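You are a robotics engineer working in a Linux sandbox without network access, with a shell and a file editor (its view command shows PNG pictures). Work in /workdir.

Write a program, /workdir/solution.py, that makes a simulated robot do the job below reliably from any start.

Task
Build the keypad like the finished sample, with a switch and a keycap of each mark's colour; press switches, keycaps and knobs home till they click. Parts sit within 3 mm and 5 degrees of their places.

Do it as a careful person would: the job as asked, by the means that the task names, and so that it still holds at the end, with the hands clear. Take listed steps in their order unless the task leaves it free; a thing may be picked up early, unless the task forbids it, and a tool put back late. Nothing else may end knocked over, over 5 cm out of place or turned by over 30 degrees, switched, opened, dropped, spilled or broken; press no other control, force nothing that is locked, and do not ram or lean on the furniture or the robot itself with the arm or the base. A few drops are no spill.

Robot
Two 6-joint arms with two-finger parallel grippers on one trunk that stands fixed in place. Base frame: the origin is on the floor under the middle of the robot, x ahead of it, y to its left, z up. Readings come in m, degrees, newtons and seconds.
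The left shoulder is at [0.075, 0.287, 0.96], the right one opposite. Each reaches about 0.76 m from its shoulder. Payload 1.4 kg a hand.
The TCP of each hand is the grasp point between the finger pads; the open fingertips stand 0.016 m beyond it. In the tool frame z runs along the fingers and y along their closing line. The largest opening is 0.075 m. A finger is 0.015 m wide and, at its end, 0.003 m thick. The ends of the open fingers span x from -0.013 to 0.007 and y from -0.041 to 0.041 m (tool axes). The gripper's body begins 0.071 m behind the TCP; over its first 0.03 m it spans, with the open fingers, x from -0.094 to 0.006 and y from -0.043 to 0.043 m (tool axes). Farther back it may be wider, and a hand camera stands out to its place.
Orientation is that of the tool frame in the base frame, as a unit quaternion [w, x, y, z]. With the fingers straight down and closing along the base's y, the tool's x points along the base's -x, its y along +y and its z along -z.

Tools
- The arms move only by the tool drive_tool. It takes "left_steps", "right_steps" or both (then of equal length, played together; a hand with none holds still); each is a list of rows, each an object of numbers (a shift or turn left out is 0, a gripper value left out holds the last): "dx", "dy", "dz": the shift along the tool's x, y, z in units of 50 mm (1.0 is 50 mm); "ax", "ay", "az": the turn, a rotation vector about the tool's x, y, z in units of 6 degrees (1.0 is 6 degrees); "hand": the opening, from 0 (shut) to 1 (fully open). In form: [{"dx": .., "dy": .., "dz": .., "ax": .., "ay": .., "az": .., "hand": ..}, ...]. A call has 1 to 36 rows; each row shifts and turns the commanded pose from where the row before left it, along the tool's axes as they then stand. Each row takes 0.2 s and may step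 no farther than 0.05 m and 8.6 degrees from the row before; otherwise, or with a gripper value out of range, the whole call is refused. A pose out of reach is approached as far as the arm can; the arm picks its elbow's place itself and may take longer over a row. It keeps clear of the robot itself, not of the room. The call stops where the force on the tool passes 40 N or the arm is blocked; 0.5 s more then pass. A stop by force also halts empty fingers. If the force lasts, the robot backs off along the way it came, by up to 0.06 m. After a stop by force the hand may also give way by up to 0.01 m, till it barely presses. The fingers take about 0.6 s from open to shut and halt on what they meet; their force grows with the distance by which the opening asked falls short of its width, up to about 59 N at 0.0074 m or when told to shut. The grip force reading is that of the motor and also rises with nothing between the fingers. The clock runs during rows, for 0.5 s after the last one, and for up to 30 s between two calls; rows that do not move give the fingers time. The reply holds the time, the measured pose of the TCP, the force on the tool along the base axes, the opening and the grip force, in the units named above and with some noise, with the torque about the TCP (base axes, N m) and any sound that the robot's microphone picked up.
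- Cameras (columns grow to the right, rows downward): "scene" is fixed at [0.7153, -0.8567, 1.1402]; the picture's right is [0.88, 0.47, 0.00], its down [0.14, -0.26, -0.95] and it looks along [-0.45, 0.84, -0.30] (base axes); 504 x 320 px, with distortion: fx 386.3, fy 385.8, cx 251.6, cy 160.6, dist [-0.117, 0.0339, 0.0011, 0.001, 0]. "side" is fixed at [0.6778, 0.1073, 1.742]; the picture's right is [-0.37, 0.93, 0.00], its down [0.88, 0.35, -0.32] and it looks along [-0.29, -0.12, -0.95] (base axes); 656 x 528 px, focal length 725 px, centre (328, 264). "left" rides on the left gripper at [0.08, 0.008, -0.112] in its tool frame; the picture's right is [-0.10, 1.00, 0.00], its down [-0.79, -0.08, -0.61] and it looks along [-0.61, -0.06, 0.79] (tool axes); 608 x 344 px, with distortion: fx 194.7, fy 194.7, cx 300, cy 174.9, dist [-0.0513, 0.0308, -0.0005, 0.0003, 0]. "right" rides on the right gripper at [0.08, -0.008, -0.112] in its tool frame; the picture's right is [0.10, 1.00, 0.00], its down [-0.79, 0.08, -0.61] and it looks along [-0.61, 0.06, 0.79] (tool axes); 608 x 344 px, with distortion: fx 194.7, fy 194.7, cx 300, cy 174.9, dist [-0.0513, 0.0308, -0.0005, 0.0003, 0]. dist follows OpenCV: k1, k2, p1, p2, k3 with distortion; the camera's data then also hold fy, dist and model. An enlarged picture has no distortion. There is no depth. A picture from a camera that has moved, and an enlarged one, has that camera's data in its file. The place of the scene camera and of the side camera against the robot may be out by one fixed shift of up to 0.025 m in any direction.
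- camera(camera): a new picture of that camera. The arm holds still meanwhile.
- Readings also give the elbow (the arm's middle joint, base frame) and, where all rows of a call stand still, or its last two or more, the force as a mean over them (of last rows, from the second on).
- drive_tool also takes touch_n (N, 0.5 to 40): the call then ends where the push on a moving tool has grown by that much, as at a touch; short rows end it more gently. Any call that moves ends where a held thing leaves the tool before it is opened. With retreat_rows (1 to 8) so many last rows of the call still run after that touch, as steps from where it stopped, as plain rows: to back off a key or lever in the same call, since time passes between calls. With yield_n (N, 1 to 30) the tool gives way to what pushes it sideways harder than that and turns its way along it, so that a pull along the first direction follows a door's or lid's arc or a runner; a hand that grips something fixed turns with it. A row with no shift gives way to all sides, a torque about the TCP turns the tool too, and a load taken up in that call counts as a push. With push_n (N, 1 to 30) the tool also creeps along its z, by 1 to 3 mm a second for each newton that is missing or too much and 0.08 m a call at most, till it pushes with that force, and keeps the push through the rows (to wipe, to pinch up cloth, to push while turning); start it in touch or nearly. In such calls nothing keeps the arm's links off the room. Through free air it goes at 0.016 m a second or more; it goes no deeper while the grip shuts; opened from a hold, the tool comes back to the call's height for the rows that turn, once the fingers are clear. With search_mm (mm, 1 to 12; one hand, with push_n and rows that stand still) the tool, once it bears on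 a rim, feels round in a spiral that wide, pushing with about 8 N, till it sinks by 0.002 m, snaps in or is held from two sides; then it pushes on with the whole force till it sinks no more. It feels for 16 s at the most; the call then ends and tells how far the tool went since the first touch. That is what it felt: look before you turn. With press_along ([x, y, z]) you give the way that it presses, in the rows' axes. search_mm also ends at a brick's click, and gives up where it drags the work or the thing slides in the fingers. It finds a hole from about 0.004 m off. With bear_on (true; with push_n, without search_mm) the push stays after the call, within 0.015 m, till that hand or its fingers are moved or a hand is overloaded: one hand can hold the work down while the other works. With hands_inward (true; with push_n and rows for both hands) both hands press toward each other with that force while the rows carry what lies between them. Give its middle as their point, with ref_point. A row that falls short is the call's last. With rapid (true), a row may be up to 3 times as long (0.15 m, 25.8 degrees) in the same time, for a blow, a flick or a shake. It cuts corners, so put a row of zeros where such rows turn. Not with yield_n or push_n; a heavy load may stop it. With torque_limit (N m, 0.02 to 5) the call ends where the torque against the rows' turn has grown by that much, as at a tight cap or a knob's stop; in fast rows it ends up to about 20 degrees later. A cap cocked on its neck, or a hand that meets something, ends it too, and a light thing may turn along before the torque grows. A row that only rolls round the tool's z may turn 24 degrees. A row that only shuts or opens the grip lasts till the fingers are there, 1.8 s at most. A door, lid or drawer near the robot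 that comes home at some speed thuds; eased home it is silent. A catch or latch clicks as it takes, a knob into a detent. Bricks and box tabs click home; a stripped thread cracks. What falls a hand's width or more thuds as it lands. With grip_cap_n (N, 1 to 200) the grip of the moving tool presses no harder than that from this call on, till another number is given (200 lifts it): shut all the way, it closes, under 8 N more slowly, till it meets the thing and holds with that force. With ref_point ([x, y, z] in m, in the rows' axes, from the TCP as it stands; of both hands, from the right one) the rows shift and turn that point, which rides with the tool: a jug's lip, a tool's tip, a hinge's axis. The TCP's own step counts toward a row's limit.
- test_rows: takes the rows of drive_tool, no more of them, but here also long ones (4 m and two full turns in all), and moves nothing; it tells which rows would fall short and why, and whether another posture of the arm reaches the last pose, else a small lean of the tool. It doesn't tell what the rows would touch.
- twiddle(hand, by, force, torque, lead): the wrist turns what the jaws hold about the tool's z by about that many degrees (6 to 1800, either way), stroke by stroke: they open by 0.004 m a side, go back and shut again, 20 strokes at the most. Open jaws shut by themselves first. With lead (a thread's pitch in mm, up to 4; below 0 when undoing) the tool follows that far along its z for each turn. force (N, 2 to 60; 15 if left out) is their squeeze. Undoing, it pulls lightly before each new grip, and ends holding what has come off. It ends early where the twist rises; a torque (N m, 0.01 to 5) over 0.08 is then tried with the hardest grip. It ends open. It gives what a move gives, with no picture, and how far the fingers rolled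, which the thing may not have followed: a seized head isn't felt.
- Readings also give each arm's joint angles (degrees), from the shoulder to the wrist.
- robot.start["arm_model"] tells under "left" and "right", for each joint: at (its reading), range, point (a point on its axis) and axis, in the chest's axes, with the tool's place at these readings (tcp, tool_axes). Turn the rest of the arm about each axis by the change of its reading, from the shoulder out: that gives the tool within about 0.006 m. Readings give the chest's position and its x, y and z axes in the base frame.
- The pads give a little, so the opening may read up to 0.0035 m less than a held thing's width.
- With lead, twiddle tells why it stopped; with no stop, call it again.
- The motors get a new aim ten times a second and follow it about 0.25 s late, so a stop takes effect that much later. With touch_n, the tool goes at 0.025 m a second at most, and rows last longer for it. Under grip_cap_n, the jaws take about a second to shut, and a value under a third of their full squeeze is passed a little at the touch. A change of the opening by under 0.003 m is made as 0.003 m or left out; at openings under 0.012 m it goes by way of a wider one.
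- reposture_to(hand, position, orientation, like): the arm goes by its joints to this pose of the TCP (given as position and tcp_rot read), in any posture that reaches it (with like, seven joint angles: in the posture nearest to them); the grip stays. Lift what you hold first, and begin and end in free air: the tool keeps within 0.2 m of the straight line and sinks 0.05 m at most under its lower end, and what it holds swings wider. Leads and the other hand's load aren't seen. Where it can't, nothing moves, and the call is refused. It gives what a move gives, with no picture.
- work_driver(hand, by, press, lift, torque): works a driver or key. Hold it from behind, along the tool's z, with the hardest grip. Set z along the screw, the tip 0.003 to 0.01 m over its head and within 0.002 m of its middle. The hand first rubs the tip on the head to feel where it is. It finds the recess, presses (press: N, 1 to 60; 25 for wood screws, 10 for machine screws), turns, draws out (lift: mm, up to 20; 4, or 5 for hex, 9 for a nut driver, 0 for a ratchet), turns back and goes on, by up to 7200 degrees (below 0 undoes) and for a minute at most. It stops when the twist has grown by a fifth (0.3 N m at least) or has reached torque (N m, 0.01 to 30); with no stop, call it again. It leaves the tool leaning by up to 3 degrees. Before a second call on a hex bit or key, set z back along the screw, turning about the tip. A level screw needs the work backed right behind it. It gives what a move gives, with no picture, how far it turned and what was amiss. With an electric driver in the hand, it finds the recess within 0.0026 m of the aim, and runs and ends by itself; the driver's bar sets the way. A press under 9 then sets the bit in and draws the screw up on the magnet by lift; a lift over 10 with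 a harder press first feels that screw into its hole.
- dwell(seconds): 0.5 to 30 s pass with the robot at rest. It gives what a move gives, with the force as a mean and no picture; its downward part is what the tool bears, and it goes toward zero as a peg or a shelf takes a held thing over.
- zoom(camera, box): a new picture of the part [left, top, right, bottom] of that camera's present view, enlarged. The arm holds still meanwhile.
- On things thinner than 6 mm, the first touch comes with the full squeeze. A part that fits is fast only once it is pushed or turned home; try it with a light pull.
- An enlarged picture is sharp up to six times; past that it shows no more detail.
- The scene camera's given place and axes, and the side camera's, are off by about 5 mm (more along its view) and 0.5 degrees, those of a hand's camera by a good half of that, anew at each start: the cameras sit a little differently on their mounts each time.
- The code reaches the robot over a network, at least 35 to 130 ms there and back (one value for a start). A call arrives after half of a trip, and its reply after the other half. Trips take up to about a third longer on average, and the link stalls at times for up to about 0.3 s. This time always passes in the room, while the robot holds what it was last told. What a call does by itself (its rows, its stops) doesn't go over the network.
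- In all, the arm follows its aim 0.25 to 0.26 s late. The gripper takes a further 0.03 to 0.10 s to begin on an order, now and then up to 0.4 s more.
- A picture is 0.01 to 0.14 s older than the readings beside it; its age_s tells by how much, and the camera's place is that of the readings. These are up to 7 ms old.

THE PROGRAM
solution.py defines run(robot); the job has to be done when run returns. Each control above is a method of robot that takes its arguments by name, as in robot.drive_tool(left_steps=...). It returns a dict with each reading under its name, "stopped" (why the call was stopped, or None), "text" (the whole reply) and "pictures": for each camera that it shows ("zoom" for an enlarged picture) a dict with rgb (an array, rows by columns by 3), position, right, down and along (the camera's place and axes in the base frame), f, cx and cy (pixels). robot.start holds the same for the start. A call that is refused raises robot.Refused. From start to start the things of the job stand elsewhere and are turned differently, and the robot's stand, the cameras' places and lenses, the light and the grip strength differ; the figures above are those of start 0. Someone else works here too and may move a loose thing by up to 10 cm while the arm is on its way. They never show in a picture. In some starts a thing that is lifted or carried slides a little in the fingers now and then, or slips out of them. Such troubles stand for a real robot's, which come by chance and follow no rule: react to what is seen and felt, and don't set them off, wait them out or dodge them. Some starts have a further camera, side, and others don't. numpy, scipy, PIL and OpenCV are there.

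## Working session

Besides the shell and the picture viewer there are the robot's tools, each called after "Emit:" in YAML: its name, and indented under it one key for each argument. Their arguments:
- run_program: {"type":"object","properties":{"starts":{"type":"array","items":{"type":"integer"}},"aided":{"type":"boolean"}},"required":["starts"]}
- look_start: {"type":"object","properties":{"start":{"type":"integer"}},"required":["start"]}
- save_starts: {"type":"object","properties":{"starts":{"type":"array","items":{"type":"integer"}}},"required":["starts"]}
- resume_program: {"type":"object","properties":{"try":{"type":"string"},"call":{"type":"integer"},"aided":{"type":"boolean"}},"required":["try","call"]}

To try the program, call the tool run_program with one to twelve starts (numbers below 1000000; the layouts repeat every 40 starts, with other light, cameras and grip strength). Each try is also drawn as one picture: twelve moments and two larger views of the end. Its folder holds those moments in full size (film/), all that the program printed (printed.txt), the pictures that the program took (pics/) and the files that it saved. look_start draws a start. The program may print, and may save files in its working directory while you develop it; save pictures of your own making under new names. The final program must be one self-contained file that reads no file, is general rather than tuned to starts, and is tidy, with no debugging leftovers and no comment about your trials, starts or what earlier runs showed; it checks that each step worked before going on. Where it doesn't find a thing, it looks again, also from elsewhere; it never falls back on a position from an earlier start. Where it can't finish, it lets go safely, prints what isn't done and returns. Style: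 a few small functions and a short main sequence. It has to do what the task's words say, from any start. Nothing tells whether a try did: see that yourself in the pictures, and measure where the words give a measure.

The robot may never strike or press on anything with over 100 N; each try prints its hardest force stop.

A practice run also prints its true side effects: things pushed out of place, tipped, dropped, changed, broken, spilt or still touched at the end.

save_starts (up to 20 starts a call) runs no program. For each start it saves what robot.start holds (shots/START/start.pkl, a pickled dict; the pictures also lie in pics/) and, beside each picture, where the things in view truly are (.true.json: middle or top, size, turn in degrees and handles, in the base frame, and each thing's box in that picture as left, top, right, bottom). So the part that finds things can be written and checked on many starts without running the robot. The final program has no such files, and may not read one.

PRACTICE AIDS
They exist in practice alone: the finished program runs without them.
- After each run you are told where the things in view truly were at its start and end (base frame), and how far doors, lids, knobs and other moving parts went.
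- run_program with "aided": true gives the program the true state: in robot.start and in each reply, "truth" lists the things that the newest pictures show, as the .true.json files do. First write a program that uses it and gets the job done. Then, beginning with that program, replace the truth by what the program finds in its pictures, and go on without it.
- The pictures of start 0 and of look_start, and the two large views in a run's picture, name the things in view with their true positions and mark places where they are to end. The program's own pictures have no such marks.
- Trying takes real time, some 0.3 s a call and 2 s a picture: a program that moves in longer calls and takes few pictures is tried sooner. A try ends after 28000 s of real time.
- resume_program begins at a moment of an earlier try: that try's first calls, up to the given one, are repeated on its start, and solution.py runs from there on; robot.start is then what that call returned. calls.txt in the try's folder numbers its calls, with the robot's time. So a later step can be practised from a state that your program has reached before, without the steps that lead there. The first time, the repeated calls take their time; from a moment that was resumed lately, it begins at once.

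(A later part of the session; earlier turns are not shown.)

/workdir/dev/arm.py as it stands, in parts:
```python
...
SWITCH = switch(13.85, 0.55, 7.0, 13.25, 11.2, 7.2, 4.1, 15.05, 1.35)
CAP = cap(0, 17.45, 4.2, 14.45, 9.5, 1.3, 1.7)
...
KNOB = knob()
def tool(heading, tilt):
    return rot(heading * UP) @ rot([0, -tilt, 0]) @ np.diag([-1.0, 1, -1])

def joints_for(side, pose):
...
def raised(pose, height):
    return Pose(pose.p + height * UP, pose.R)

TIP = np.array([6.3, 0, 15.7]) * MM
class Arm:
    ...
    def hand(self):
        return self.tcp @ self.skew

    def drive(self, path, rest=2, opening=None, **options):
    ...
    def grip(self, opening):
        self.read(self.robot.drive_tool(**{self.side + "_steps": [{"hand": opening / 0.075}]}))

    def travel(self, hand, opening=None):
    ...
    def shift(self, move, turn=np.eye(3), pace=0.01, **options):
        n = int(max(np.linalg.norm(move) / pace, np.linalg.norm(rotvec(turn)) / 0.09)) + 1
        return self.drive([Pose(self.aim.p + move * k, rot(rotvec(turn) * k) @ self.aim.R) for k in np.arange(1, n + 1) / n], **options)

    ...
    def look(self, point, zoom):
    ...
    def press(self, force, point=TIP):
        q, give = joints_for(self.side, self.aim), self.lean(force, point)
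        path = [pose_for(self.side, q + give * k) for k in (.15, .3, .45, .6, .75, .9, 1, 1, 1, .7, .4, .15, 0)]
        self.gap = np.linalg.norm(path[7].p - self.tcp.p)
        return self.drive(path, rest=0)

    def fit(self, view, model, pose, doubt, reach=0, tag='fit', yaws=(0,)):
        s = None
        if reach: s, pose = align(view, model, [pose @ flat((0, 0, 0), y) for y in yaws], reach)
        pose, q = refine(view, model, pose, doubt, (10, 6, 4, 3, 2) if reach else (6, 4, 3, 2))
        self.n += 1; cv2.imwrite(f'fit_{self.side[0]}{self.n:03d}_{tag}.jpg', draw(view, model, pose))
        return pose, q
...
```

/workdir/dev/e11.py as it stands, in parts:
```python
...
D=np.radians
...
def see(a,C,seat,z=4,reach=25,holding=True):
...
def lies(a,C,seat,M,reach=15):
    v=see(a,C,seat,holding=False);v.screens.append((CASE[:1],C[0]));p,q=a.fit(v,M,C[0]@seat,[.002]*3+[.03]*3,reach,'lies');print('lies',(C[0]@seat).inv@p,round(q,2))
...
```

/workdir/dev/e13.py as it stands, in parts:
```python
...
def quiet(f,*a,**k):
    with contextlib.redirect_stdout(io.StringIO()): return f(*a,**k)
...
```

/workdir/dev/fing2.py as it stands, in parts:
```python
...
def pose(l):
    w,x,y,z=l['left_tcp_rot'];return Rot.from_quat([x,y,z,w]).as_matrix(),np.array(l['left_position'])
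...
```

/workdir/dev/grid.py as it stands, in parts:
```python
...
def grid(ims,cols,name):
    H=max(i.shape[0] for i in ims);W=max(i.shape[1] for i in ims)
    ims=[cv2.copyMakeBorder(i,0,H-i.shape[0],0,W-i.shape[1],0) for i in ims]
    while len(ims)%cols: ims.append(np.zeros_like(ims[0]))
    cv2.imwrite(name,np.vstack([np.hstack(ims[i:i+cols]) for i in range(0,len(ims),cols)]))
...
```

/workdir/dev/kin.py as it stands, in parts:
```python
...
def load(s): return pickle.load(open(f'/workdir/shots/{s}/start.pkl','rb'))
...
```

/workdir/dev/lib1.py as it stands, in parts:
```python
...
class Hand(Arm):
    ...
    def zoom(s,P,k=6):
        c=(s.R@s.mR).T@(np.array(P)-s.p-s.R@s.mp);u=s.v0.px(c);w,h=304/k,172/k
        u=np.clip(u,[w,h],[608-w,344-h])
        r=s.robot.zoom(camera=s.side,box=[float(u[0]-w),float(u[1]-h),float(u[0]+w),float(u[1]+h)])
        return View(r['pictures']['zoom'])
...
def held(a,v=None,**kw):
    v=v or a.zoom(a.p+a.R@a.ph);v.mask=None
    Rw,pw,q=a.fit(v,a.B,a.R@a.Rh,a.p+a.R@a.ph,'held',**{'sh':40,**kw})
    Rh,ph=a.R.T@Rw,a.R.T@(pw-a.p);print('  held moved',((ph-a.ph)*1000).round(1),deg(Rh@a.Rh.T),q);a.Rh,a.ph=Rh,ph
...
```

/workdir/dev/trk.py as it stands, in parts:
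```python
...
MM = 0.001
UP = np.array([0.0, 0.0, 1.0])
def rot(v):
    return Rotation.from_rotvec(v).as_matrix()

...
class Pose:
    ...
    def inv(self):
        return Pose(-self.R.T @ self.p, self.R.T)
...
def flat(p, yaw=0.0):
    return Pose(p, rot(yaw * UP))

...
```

```bash
cd /workdir; cat > dev/e15.py <<'E'
import sys; sys.path.insert(0,'/workdir/dev')
from e11 import see,lies,D
from arm import *
from e13 import quiet
f1=lambda v:(np.array(v)*1000).round(1)
def approach(a,hand):
    goal=hand@a.skew.inv;c=Pose(goal.p+a.lag,goal.R)
    q=joints_for(a.side,c)[0];tan=np.array([-np.sin(q),np.cos(q),0])
    path=[Pose(c.p+(tan*s+UP*h)*MM,c.R) for s,h in((10,26),(10,26),(4,25),(0,22),(0,17),(0,12),(0,8),(0,4),(0,0))]
    if a.aim.p[2]<c.p[2]+0.02: path=[raised(a.aim,0.012),raised(a.aim,0.024)]+path
    return a.drive(path,rest=1)
def learn(a,gain,free=True):
    d=a.aim.p-a.tcp.p-a.lag
    if not free: d[2]=0
    a.lag=a.lag+gain*d
def pick(a,M,pose,tilt,height,op=0.03,sym=False):
    G=tool(0,tilt);grasp=Pose(np.array([-0.005*np.cos(tilt)**4,0,height])-G@TIP,G)
    a.travel(raised(pose@grasp,0.05),op);a.lag=np.array([0,0,-0.005])
    for i,(h,z,reach) in enumerate(((0.05,4,70),(0.013,6,50),(0,6,25),(0,6,0),(0,6,0),(0,6,0))):
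        if h<0.05: approach(a,raised(pose@grasp,h));learn(a,0.8 if i==1 else 0.5)
        v=a.look(pose@[0,0,0.008],z);pose,q=a.fit(v,M,pose,[.01]*3+([.03,.03,1e-4] if sym else [.06]*3),reach,'part');e=(pose@grasp).inv@a.hand
        print('part',round(q,2),f1(pose.inv@a.hand@TIP),f1(a.lag))
        if h==0 and abs((pose.inv@a.hand@TIP)[2]-height)<1*MM and np.linalg.norm(e.p)<2*MM: break
    a.grip(0);print('width',a.width)
    h=a.hand.inv@pose;y=h.R[:,1];h.R=rot(np.cross(y,[0,1,0]))@h.R;h.p[1]=0
    a.held,a.M=h,M;a.shift(0.05*UP)
def land(a,C,seat,depth,entered,tries=8):
    """seat: pose at first touch"""
    a.shift(0.02*UP);a.travel(raised(C[0]@seat,0.035)@a.held.inv);quiet(see,a,C,seat,3,45);a.lag=np.array([0,0,-0.005])
    for h,g in((0.012,0.8),(0.004,0.5)):
        approach(a,raised(C[0]@seat,h)@a.held.inv);learn(a,g);e=quiet(see,a,C,seat);print(' hover',e,f1(a.lag))
    for i in range(tries):
        approach(a,raised(C[0]@seat,-depth)@a.held.inv);e=quiet(see,a,C,seat);print(' down',e,a.reply.get(a.side+'_ft_force'))
        if entered(e): return e
        learn(a,0.5,False)
def poke(a,C,seat,top,fs,M):
    R=a.hand.R;a.grip(0);goal=lambda h:Pose(C[0]@seat.p+(top+h)*UP-R@TIP,R)
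    tip=lambda:print('  tip',f1(C[0].inv@a.hand@TIP-seat.p-top*UP),a.reply.get(a.side+'_mean force'))
    approach(a,goal(0.006));learn(a,.5);see(a,C,seat,holding=False);tip()
    approach(a,goal(-0.005));see(a,C,seat,holding=False);tip()
    for f in fs:
        h=a.press(-f*UP);print(f,round(a.gap,3),h)
        if h or a.reply['stopped']: break
    see(a,C,seat,holding=False);tip()
    a.shift(0.04*UP);a.grip(0.04);lies(a,C,seat,M)
def run(robot):
    a=Arm(robot,'left');a.skew=Pose([-0.0029,0.0035,-0.0003])
    C=[flat([0.52,0.07,0.752],D(-90))]
    pick(a,SWITCH,flat([0.455,0.076,0.75],D(-64)),D(15),0.0045,0.026)
    seat=flat([-2.5*0.01905,0,0.014],D(90))
    land(a,C,seat,0.005,lambda e:e.p[2]<-0.0015)
    a.grip(0.019);a.shift(0.03*UP);seat=raised(seat,-0.005);lies(a,C,seat,SWITCH)
    poke(a,C,seat,0.0126,(8,11,14,17,20,24),SWITCH)
    pick(a,CAP,flat([0.594,-0.094,0.75],D(9)),D(44),0.004) if 0 else pick(a,CAP,flat([0.453,-0.027,0.75],D(-1)),D(20),0.0045)
    seat=flat([-2.5*0.01905,0,0.014+0.010],D(90))
    land(a,C,seat,0.007,lambda e:np.linalg.norm(e.p[:2])<0.0008)
    a.grip(0.022);a.shift(0.03*UP);seat=raised(seat,-0.0038);lies(a,C,seat,CAP)
    poke(a,C,seat,0.0095,(3,6,8,11,14,17,20,24),CAP)
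    pick(a,KNOB,flat([0.545,-0.075,0.75],D(-38)),D(37),0.006,0.034,True)
    seat=flat([-0.076,0,0.014+0.0194],D(70))
    e=land(a,C,seat,0.008,lambda e:e.p[2]<-0.001)
    a.grip(0.027);a.shift(0.03*UP);seat=raised(seat,e.p[2]);lies(a,C,seat,KNOB,30)
    poke(a,C,seat,0.016,(3,6,8,11,14,17,20,24),KNOB)
E
cp dev/e15.py solution.py
```

```text
(no output)
```

Emit:
run_program:
  starts: [12]

```text
start 12: the program ran to its end; ended at 197 s after 118 calls; force stops 0; side effects: none; picture: runs/020_start12/film.png
truly, at the start (base frame, m): keypad case middle [0.52, 0.07, 0.768], turned -90.0 degrees; keypad bezel middle [0.405, 0.07, 0.754], turned -90.0 degrees; green key switch middle [0.455, 0.076, 0.758], turned -64.0 degrees; green keycap middle [0.594, -0.094, 0.755], turned -81.0 degrees; red key switch middle [0.42, 0.402, 0.758], turned -45.0 degrees; red keycap middle [0.569, -0.165, 0.755], turned -166.0 degrees; blue key switch middle [0.458, 0.026, 0.758], turned 21.0 degrees; blue keycap middle [0.499, -0.077, 0.755], turned 17.0 degrees; yellow key switch middle [0.394, 0.266, 0.758], turned -176.0 degrees; yellow keycap middle [0.417, -0.079, 0.755], turned 64.0 degrees; purple key switch middle [0.45, 0.273, 0.758], turned -144.0 degrees; purple keycap middle [0.573, -0.024, 0.755], turned -126.0 degrees; orange key switch middle [0.397, 0.204, 0.758], turned -49.0 degrees; orange keycap middle [0.453, -0.027, 0.755], turned -1.0 degrees; brass knob middle [0.545, -0.075, 0.758], turned -105.0 degrees; brass knob middle [0.413, -0.211, 0.758], turned -152.0 degrees
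truly, at the end (base frame, m): keypad case middle [0.52, 0.07, 0.768], turned -90.0 degrees; keypad bezel middle [0.405, 0.07, 0.754], turned -90.0 degrees; green key switch middle [0.52, 0.118, 0.769], turned 0.0 degrees; green keycap middle [0.594, -0.094, 0.755], turned -81.0 degrees; red key switch middle [0.42, 0.402, 0.758], turned -45.0 degrees; red keycap middle [0.569, -0.165, 0.755], turned -166.0 degrees; blue key switch middle [0.458, 0.026, 0.758], turned 21.0 degrees; blue keycap middle [0.499, -0.077, 0.755], turned 17.0 degrees; yellow key switch middle [0.394, 0.266, 0.758], turned -176.0 degrees; yellow keycap middle [0.417, -0.079, 0.755], turned 64.0 degrees; purple key switch middle [0.45, 0.273, 0.758], turned -144.0 degrees; purple keycap middle [0.573, -0.024, 0.755], turned -126.0 degrees; orange key switch middle [0.397, 0.204, 0.758], turned -49.0 degrees; orange keycap middle [0.52, 0.118, 0.777], turned 0.0 degrees; brass knob middle [0.52, 0.146, 0.782], turned -86.0 degrees; brass knob middle [0.413, -0.211, 0.758], turned -152.0 degrees
part 0.82 [-12.1  -1.2  53.6] [ 0.  0. -5.]
part 0.76 [-2.6  2.8 17.1] [-1.9 -0.4 -4.2]
part 0.74 [-2.2 -0.6  4.2] [-2.   0.4 -3.8]
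part 0.69 [-3.7 -1.2  4.8] [-1.8  0.7 -4. ]
width 0.0143
 hover <[ 3.59  1.64 12.  ] [-0.25 -0.36  0.17]> [-1.6 -0.1 -5. ]
 hover <[-0.07 -0.81  4.4 ] [-0.26 -0.32  0.1 ]> [-1.5  0.1 -5.2]
 down <[ 0.26  0.61 -0.72] [-0.19 -0.25 -0.02]> [0.1, 0.9, 1.6]
 down <[-0.03 -0.29 -2.96] [-0.18 -0.19 -0.1 ]> [-0.2, -0.5, 3.2]
lies <[-0.07 -0.27  1.61] [-0.27  0.29 -0.7 ]> 0.78
  tip [-0.8  1.4  6.1] None
  tip [0.3 1.5 5.3] None
8 0.051 
11 0.065 
14 0.078 
heard snap
17 0.091 snap
  tip [-0.1  1.1  4.1] None
lies <[-0.15 -0.05  0.31] [-0.28  0.25 -0.04]> 0.77
part 0.84 [-5.4  1.2 53.7] [ 0.  0. -5.]
part 0.92 [-1.1 -0.4 19.1] [-1.2  0.3 -5.5]
part 0.83 [-2.2 -0.5  3.4] [-1.4  0.4 -5.5]
part 0.76 [-3.7 -0.2  4.1] [-1.4  0.1 -5.4]
width 0.0164
 hover <[ 2.9   1.8  12.92] [ 0.12 -0.44  0.14]> [-0.9 -0.2 -4.9]
 hover <[1.06 0.24 4.79] [ 0.06 -0.31 -0.1 ]> [-1.2 -0.5 -5.2]
 down <[ 0.9  -0.08  1.52] [ 0.02 -0.42 -0.08]> [-0.7, -0.3, 3.8]
 down <[ 1.27 -0.5   1.58] [ 0.05 -0.51  0.05]> [-1.1, 0.2, 7.4]
 down <[-1.1   0.23 -2.4 ] [-0.24 -0.22 -0.1 ]> [-0.4, -0.2, 3.1]
 down <[ 0.57 -0.    1.69] [-0.22 -0.27 -0.08]> [1.5, -1.1, 5.1]
lies <[0.2  0.22 0.41] [ 0.27 -0.2  -0.28]> 0.94
  tip [1.4 0.3 6.7] None
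  tip [ 1.  -0.   2.1] None
3 0.026 
6 0.042 
8 0.052 
11 0.067 
14 0.082 
17 0.096 
20 0.111 
24 0.13 
  tip [ 1.6 -0.3  1.8] None
lies <[ 0.23 -0.04  0.34] [ 0.31 -0.29  0.11]> 0.93
part 0.72 [-7.5  1.  50.8] [ 0.  0. -5.]
part 0.61 [ 0.4  1.1 20. ] [-1.6 -0.4 -5.5]
part 0.55 [-0.9 -0.3  6.7] [-1.7 -0.2 -5.7]
width 0.0187
 hover <[-0.69  0.92  9.56] [-0.02  0.28  0.24]> [ 0.8 -0.3 -2.6]
 hover <[-0.8   0.67  4.04] [ 0.13  0.08 -0.08]> [ 0.8 -0.5 -2.5]
 down <[7.07 0.05 0.58] [ 0.47 -1.79 -0.16]> [-0.6, 0.3, 3.3]
 down <[-2.02 -0.05 -1.2 ] [-0.29  0.77 -0.23]> [-0.8, 1.9, 4.5]
lies <[-1.9   0.1  -7.47] [ 0.88  4.76 -0.22]> 0.54
  tip [ 0.5 -0.3  8.4] None
  tip [ 0.2 -0.3 -4.3] None
3 0.025 
6 0.045 
8 0.059 
11 0.082 
heard snap
14 0.101 snap
  tip [ 1.7 -1.  -7.5] None
lies <[-0.6   0.1   0.96] [ 0.77  2.15 -0.02]> 0.16
```

```bash
cd /workdir; cat > dev/e16.py <<'E'
import sys; sys.path.insert(0,'/workdir/dev')
from e15 import *
def run(robot):
    a=Arm(robot,'left');a.skew=Pose([-0.0029,0.0035,-0.0003])
    C=[flat([0.52,0.07,0.752],D(-90))]
    pick(a,SWITCH,flat([0.397,0.204,0.75],D(41)),D(22),0.0045,0.026)
    seat=flat([2.5*0.01905,0,0.014],D(90))
    land(a,C,seat,0.005,lambda e:e.p[2]<-0.0015)
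    a.grip(0.019);a.shift(0.03*UP);seat=raised(seat,-0.005);lies(a,C,seat,SWITCH)
    poke(a,C,seat,0.0151,(11,14,17,20,24),SWITCH)
    pick(a,CAP,flat([0.453,-0.027,0.75],D(-1)),D(22),0.0045)
    seat=flat([2.5*0.01905,0,0.014+0.010],D(90))
    land(a,C,seat,0.007,lambda e:e.p[2]<-0.0005)
    a.grip(0.022);a.shift(0.03*UP);seat=raised(seat,-0.0038);lies(a,C,seat,CAP)
    poke(a,C,seat,0.0095,(3,6,8,11,14,17,20,24),CAP)
E
cp dev/e16.py solution.py; cd dev; python3 -c "
from arm import *
for side,h in(('left',-90),('right',90),('left',90),('right',-90)):
  for t in (-30,-20,-10,0,10,20,30):
    R=tool(np.radians(h),np.radians(t));print(side,h,t,np.degrees(joints_for(side,Pose(np.array([0.52,0.07,0.79])-R@TIP,R))).round())
"
```

```text
left -90 -30 [-38.  87.  14.  99.  23.  48.]
left -90 -20 [-36.  84.  14.  94.  16.  52.]
left -90 -10 [-34.  82.  14.  90.   8.  56.]
left -90 0 [-31.  81.  14.  86.   0.  59.]
left -90 10 [-28.  68.  38.  70.  -9.  61.]
left -90 20 [-25.  60.  54.  58. -18.  64.]
left -90 30 [-22.  55.  64.  49. -28.  65.]
right 90 -30 [ 48.  87.  14. 102. -20. -38.]
right 90 -20 [ 46.  85.  14.  96. -14. -42.]
right 90 -10 [ 44.  83.  14.  90.  -7. -45.]
right 90 0 [ 42.  82.  14.  84.   0. -48.]
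right 90 10 [ 40.  81.  14.  79.   8. -49.]
right 90 20 [ 38.  81.  14.  73.  16. -51.]
right 90 30 [ 35.  81.  14.  67.  24. -51.]
left 90 -30 [ -12.   55.   76.   42.  -29. -103.]
left 90 -20 [ -15.   55.   71.   49.  -19. -106.]
left 90 -10 [ -18.   56.   65.   56.  -10. -108.]
left 90 0 [ -21.   59.   56.   65.    0. -111.]
left 90 10 [ -25.   66.   42.   76.    9. -115.]
left 90 20 [ -28.   80.   14.   96.   18. -120.]
left 90 30 [ -31.   81.   14.  102.   25. -125.]
right -90 -30 [ 27.  65.  57.  43.  26. 121.]
right -90 -20 [ 30.  69.  44.  57.  17. 121.]
right -90 -10 [ 32.  82.  14.  79.   8. 123.]
right -90 0 [ 35.  81.  14.  85.   0. 125.]
right -90 10 [ 37.  81.  14.  92.  -8. 128.]
right -90 20 [ 40.  81.  14.  98. -15. 132.]
right -90 30 [ 42.  83.  14. 105. -22. 136.]
```

Emit:
run_program:
  starts: [12]

```text
start 12: the program ran to its end; ended at 97 s after 67 calls; force stops 0; side effects: none; picture: runs/021_start12/film.png
truly, at the start (base frame, m): keypad case middle [0.52, 0.07, 0.768], turned -90.0 degrees; keypad bezel middle [0.405, 0.07, 0.754], turned -90.0 degrees; green key switch middle [0.455, 0.076, 0.758], turned -64.0 degrees; green keycap middle [0.594, -0.094, 0.755], turned -81.0 degrees; red key switch middle [0.42, 0.402, 0.758], turned -45.0 degrees; red keycap middle [0.569, -0.165, 0.755], turned -166.0 degrees; blue key switch middle [0.458, 0.026, 0.758], turned 21.0 degrees; blue keycap middle [0.499, -0.077, 0.755], turned 17.0 degrees; yellow key switch middle [0.394, 0.266, 0.758], turned -176.0 degrees; yellow keycap middle [0.417, -0.079, 0.755], turned 64.0 degrees; purple key switch middle [0.45, 0.273, 0.758], turned -144.0 degrees; purple keycap middle [0.573, -0.024, 0.755], turned -126.0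 degrees; orange key switch middle [0.397, 0.204, 0.758], turned -49.0 degrees; orange keycap middle [0.453, -0.027, 0.755], turned -1.0 degrees; brass knob middle [0.545, -0.075, 0.758], turned -105.0 degrees; brass knob middle [0.413, -0.211, 0.758], turned -152.0 degrees
truly, at the end (base frame, m): keypad case middle [0.52, 0.07, 0.768], turned -90.0 degrees; keypad bezel middle [0.405, 0.07, 0.754], turned -90.0 degrees; green key switch middle [0.455, 0.076, 0.758], turned -64.0 degrees; green keycap middle [0.594, -0.094, 0.755], turned -81.0 degrees; red key switch middle [0.42, 0.402, 0.758], turned -45.0 degrees; red keycap middle [0.569, -0.165, 0.755], turned -166.0 degrees; blue key switch middle [0.458, 0.026, 0.758], turned 21.0 degrees; blue keycap middle [0.499, -0.077, 0.755], turned 17.0 degrees; yellow key switch middle [0.394, 0.266, 0.758], turned -176.0 degrees; yellow keycap middle [0.417, -0.079, 0.755], turned 64.0 degrees; purple key switch middle [0.45, 0.273, 0.758], turned -144.0 degrees; purple keycap middle [0.573, -0.024, 0.755], turned -126.0 degrees; orange key switch middle [0.52, 0.022, 0.769], turned -90.0 degrees; orange keycap middle [0.52, 0.022, 0.777], turned 3.0 degrees; brass knob middle [0.545, -0.075, 0.758], turned -105.0 degrees; brass knob middle [0.413, -0.211, 0.758], turned -152.0 degrees
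part 0.9 [-5.8 -2.3 55.8] [ 0.  0. -5.]
part 0.83 [-1.1 -1.3 15.1] [-0.9  0.  -2.7]
part 0.81 [-4.5 -1.5  4.2] [-1.1  0.7 -2.6]
width 0.0143
 hover <[ 1.82 -0.28 12.19] [ 0.12 -0.45 -0.06]> [-0.9 -0.4 -5.2]
 hover <[0.43 0.24 2.76] [ 0.08 -0.16  0.17]> [-1.  -0.7 -4.6]
 down <[ 1.59 -0.71  0.87] [-0.24 -0.77  0.26]> [1.1, -0.5, 3.5]
 down <[-0.39  0.28 -1.77] [-0.19 -0.13  0.16]> [0.6, -0.8, 3.2]
lies <[-0.18  0.12  1.54] [ 0.04 -0.08 -1.74]> 0.85
  tip [-0.1 -0.4  5.3] None
  tip [0.7 1.4 3.2] None
heard snap
11 0.073 snap
  tip [0.6 0.5 2. ] None
lies <[-0.41  0.01  0.61] [-0.25  0.1   0.03]> 0.84
part 0.86 [-6.3  3.5 46.9] [ 0.  0. -5.]
part 0.86 [-0.1 -0.  15.8] [-1.  -0.2 -3.7]
part 0.79 [-3.2 -0.1  4.1] [-1.1 -0.4 -3.4]
width 0.0164
 hover <[ 2.71  0.9  11.8 ] [ 0.37 -0.39 -0.28]> [-1.1 -0.7 -4.7]
 hover <[0.21 0.13 3.06] [ 0.08 -0.27 -0.2 ]> [-1.  -0.8 -4.3]
 down <[ 1.38 -1.54  1.16] [-0.42 -0.42 -0.13]> [-1.6, 1.2, 4.4]
 down <[ 1.44 -1.32  1.27] [-0.52 -0.49 -0.11]> [-0.4, 0.1, 4.6]
 down <[-1.01  0.01 -1.22] [-0.18 -0.23 -0.16]> [-5.0, 4.2, 4.9]
lies <[-0.07  0.28  1.69] [ 0.74 -0.38  2.91]> 0.84
  tip [ 0.  -0.6  6. ] None
  tip [0.1 1.3 3.2] None
3 0.029 
heard snap
6 0.047 snap
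  tip [-0.3  1.7  1.9] None
lies <[0.67 0.05 0.01] [ 0.7  -0.75  2.96]> 0.71
```

```bash
cd /workdir; cat dev/grid.py; python3 -c "
import sys;sys.path.insert(0,'dev')
from grid import grid
import cv2
grid([cv2.imread(f'shots/{s}/pics/000_{c}.png') for s in (3,12,31) for c in ('left','right')],2,'view/g.png')"; cat runs/021_start12/pics/*_zoom.json | head -30
```

```text
import cv2,glob,numpy as np,sys
def grid(ims,cols,name):
    H=max(i.shape[0] for i in ims);W=max(i.shape[1] for i in ims)
    ims=[cv2.copyMakeBorder(i,0,H-i.shape[0],0,W-i.shape[1],0) for i in ims]
    while len(ims)%cols: ims.append(np.zeros_like(ims[0]))
    cv2.imwrite(name,np.vstack([np.hstack(ims[i:i+cols]) for i in range(0,len(ims),cols)]))
if __name__=='__main__':
    run=sys.argv[1];cols=int(sys.argv[2]);sel=sys.argv[3:]
    fs=[f for f in sorted(glob.glob(f'/workdir/runs/{run}*/pics/*.png')) if '/000_' not in f]
    fs.sort(key=lambda f:int(f.split('/')[-1].split('_')[0]))
    num=lambda f:int(f.split('/')[-1].split('_')[0])
    if sel:
        keep=[]
        for s in sel:
            a,_,b=s.partition('-');keep+=list(range(int(a),int(b or a)+1))
        fs=[f for f in fs if num(f) in keep]
    ims=[]
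    for f in fs:
        im=cv2.imread(f);cv2.putText(im,f.split('/')[-1][:-4],(4,16),0,0.55,(0,255,255),1);ims.append(im)
    grid(ims,cols,'/workdir/view/g.png');print(len(ims))
{"position": [0.3025, 0.126, 0.8957], "right": [-0.582, 0.8126, 0.0296], "down": [0.4246, 0.2726, 0.8634], "along": [0.6935, 0.5151, -0.5037], "f": 765.6, "cx": 291.1, "cy": 431.8, "age_s": 0.014}{"position": [0.305, 0.1269, 0.8542], "right": [-0.6045, 0.7966, 0.0071], "down": [0.4036, 0.2986, 0.8648], "along": [0.6867, 0.5257, -0.502], "f": 1160.6, "cx": 275.3, "cy": 341.7, "age_s": 0.022}{"position": [0.3022, 0.1256, 0.8429], "right": [-0.6001, 0.7999, 0.0085], "down": [0.403, 0.2931, 0.867], "along": [0.6909, 0.5238, -0.4983], "f": 1161.8, "cx": 270.3, "cy": 269.3, "age_s": 0.017}{"position": [0.398, 0.0278, 0.895], "right": [0.0803, 0.996, 0.0384], "down": [0.4946, -0.0732, 0.866], "along": [0.8654, -0.0505, -0.4985], "f": 572.6, "cx": 308.2, "cy": 349.8, "age_s": 0.039}{"position": [0.4001, 0.0256, 0.8697], "right": [0.0662, 0.9978, 0.0017], "down": [0.4781, -0.0333, 0.8776], "along": [0.8758, -0.0573, -0.4793], "f": 768.6, "cx": 294.9, "cy": 322.0, "age_s": 0.039}{"position": [0.3986, 0.0255, 0.8612], "right": [0.0651, 0.9978, -0.0043], "down": [0.4814, -0.0277, 0.8761], "along": [0.8741, -0.0591, -0.4821], "f": 769.5, "cx": 287.9, "cy": 282.1, "age_s": 0.028}{"position": [0.3986, 0.0251, 0.8576], "right": [0.0673, 0.9976, -0.0095], "down": [0.4734, -0.0236, 0.8806], "along": [0.8783, -0.0637, -0.4739], "f": 769.5, "cx": 286.0, "cy": 274.8, "age_s": 0.027}{"position": [0.3974, 0.0264, 0.8558], "right": [0.0682, 0.9976, -0.0108], "down": [0.4785, -0.0232, 0.8778], "along": [0.8754, -0.065, -0.4789], "f": 770.0, "cx": 293.2, "cy": 262.3, "age_s": 0.016}{"position": [0.3956, 0.0279, 0.8725],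 "right": [0.0678, 0.9977, 0.0032], "down": [0.491, -0.0362, 0.8704], "along": [0.8685, -0.0575, -0.4924], "f": 768.1, "cx": 306.5, "cy": 328.7, "age_s": 0.039}{"position": [0.4026, 0.025, 0.8714], "right": [0.0659, 0.9978, 0.0012], "down": [0.4902, -0.0335, 0.8709], "along": [0.8691, -0.0569, -0.4914], "f": 768.1, "cx": 294.8, "cy": 342.7, "age_s": 0.021}{"position": [0.4038, 0.0243, 0.8682], "right": [0.0658, 0.9979, -0.0021], "down": [0.4868, -0.0303, 0.873], "along": [0.8711, -0.0584, -0.4877], "f": 768.1, "cx": 290.9, "cy": 342.3, "age_s": 0.034}{"position": [0.4033, 0.0247, 0.866], "right": [0.0664, 0.9978, 0.0046], "down": [0.4801, -0.0361, 0.8765], "along": [0.8746, -0.056, -0.4814], "f": 768.1, "cx": 294.4, "cy": 339.6, "age_s": 0.022}{"position": [0.402, 0.0247, 0.8948], "right": [0.0664, 0.9977, 0.0131], "down": [0.4936, -0.0442, 0.8685], "along": [0.8671, -0.0512, -0.4954], "f": 765.6, "cx": 299.7, "cy": 422.7, "age_s": 0.034}{"position": [0.331, -0.0195, 0.8906], "right": [0.1126, 0.9929, 0.0385], "down": [0.5066, -0.0906, 0.8574], "along": [0.8548, -0.077, -0.5132], "f": 766.1, "cx": 302.1, "cy": 407.7, "age_s": 0.038}{"position": [0.3326, -0.0246, 0.8548], "right": [0.0843, 0.9962, 0.0205], "down": [0.4717, -0.058, 0.8798], "along": [0.8777, -0.0645, -0.4748], "f": 1158.4, "cx": 285.4, "cy": 352.5, "age_s": 0.045}{"position": [0.3314, -0.0223, 0.8461], "right": [0.0917, 0.9958, 0.002], "down": [0.495, -0.0472, 0.8676], "along": [0.8641, -0.0785, -0.4972], "f": 1161.8, "cx": 283.3, "cy": 271.4, "age_s": 0.031}{"position": [0.4011, 0.0252, 0.903], "right": [0.0663, 0.9978, 0.007], "down": [0.4758, -0.0378, 0.8788], "along": [0.8771, -0.0549, -0.4772], "f": 572.6, "cx": 302.1, "cy": 351.6, "age_s": 0.035}{"position": [0.401, 0.0262, 0.8777], "right": [0.0581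, 0.9982, -0.0099], "down": [0.4723, -0.0187, 0.8812], "along": [0.8795, -0.0559, -0.4725], "f": 768.6, "cx": 295.3, "cy": 320.4, "age_s": 0.016}{"position": [0.3985, 0.0254, 0.8694], "right": [0.0566, 0.9982, -0.0179], "down": [0.4733, -0.011, 0.8809], "along": [0.8791, -0.0584, -0.4731], "f": 769.5, "cx": 289.8, "cy": 282.9, "age_s": 0.038}{"position": [0.3997, 0.0245, 0.8664], "right": [0.055, 0.9981, -0.028], "down": [0.4709, -0.0012, 0.8821], "along": [0.8804, -0.0617, -0.4702], "f": 770.0, "cx": 283.4, "cy": 275.2, "age_s": 0.017}{"position": [0.3996, 0.0249, 0.8662], "right": [0.0554, 0.998, -0.0301], "down": [0.4692, 0.0005, 0.8831], "along": [0.8813, -0.0631, -0.4683], "f": 770.0, "cx": 283.4, "cy": 279.1, "age_s": 0.039}{"position": [0.3973, 0.0255, 0.8645], "right": [0.0552, 0.9981, -0.0259], "down": [0.4753, -0.0035, 0.8798], "along": [0.8782, -0.0608, -0.4745], "f": 770.0, "cx": 290.1, "cy": 260.8, "age_s": 0.028}{"position": [0.3954, 0.0274, 0.8796], "right": [0.0551, 0.9983, -0.0167], "down": [0.4894, -0.0125, 0.8719], "along": [0.8703, -0.0562, -0.4893], "f": 768.6, "cx": 302.0, "cy": 315.7, "age_s": 0.017}{"position": [0.4021, 0.0261, 0.877], "right": [0.0538, 0.9983, -0.0199], "down": [0.4854, -0.0087, 0.8742], "along": [0.8727, -0.0568, -0.4851], "f": 768.6, "cx": 291.8, "cy": 323.9, "age_s": 0.019}{"position": [0.4035, 0.0252, 0.8728], "right": [0.0534, 0.9983, -0.0229], "down": [0.4808, -0.0057, 0.8768], "along": [0.8752, -0.0579, -0.4803], "f": 768.6, "cx": 289.1, "cy": 321.2, "age_s": 0.021}{"position": [0.4035, 0.0258, 0.8721], "right": [0.0527, 0.9984, -0.0178], "down": [0.4775, -0.0095, 0.8786], "along": [0.877, -0.0548, -0.4773], "f": 768.6, "cx": 299.3, "cy": 325.1, "age_s": 0.019}{"position": [0.4007, 0.0268, 0.8974], "right": [0.054, 0.9985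, -0.0048], "down": [0.4944, -0.0225, 0.8689], "along": [0.8676, -0.0493, -0.4949], "f": 766.6, "cx": 300.8, "cy": 386.5, "age_s": 0.028}
```

View /workdir/view/g.png

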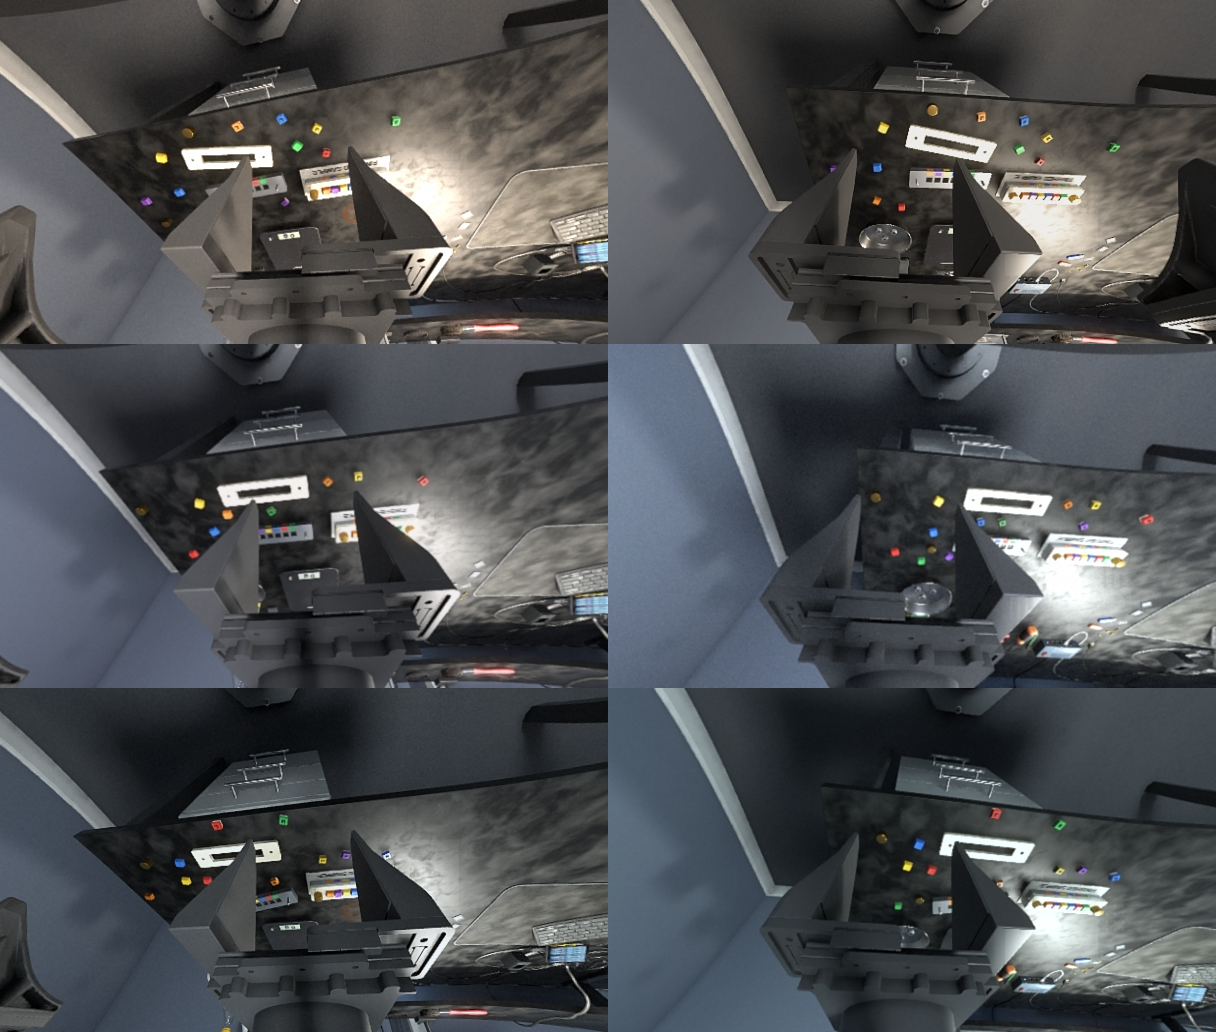

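```bash
cd /workdir; cat > dev/e17.py <<'E'
import sys,pickle; sys.path.insert(0,'/workdir/dev')
from arm import *
D=np.radians
ST={'left':[(0.30,0.10,0),(0.45,0.11,16),(0.48,0.36,12),(0.30,0.38,0)],'right':[(0.30,-0.17,0),(0.46,-0.16,14)]}
def run(robot):
    out=[]
    for side in ST:
        a=Arm(robot,side)
        for x,y,t in ST[side]:
            a.travel(Pose([x,y,0.92],tool(0,D(t))),0.05)
            p=robot.zoom(camera=side,box=[134,0,474,192])['pictures']['zoom']
            v=a.look(a.tcp@[0,0,0.008],6)
            out.append(dict(side=side,wide=p,tcp=a.tcp,w=a.width,fing=dict(rgb=v.rgb,position=v.pose.p,right=v.pose.R[:,0],down=v.pose.R[:,1],along=v.pose.R[:,2],f=v.f,cx=v.centre[0]+.5,cy=v.centre[1]+.5)))
        a.travel(Pose([0.27,0.47 if side=='left' else -0.47,0.95],tool(0,0)))
    pickle.dump(out,open('survey.pkl','wb'))
E
cp dev/e17.py solution.py; python3 -c "
import sys;sys.path.insert(0,'dev')
from kin import *
print(np.array([load(s)['left_position']+load(s)['right_position'] for s in range(40)]).round(2)[::3])"
```

```text
[[ 0.26  0.08  1.    0.25 -0.47  0.97]
 [ 0.31  0.13  1.    0.31 -0.13  1.01]
 [ 0.25  0.1   1.02  0.3  -0.14  0.97]
 [ 0.31  0.25  1.01  0.3  -0.4   0.99]
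 [ 0.29  0.16  1.    0.3  -0.14  1.01]
 [ 0.32  0.1   0.97  0.28 -0.18  1.02]
 [ 0.25  0.1   1.01  0.33 -0.21  0.97]
 [ 0.3   0.15  0.97  0.3  -0.15  0.97]
 [ 0.31  0.13  0.97  0.32 -0.09  0.97]
 [ 0.33  0.22  1.01  0.27 -0.05  0.97]
 [ 0.35  0.19  0.97  0.27 -0.07  0.97]
 [ 0.3   0.15  0.97  0.26 -0.07  0.97]
 [ 0.37  0.22  0.97  0.31 -0.11  0.97]
 [ 0.34  0.21  0.97  0.28 -0.44  0.96]]
```

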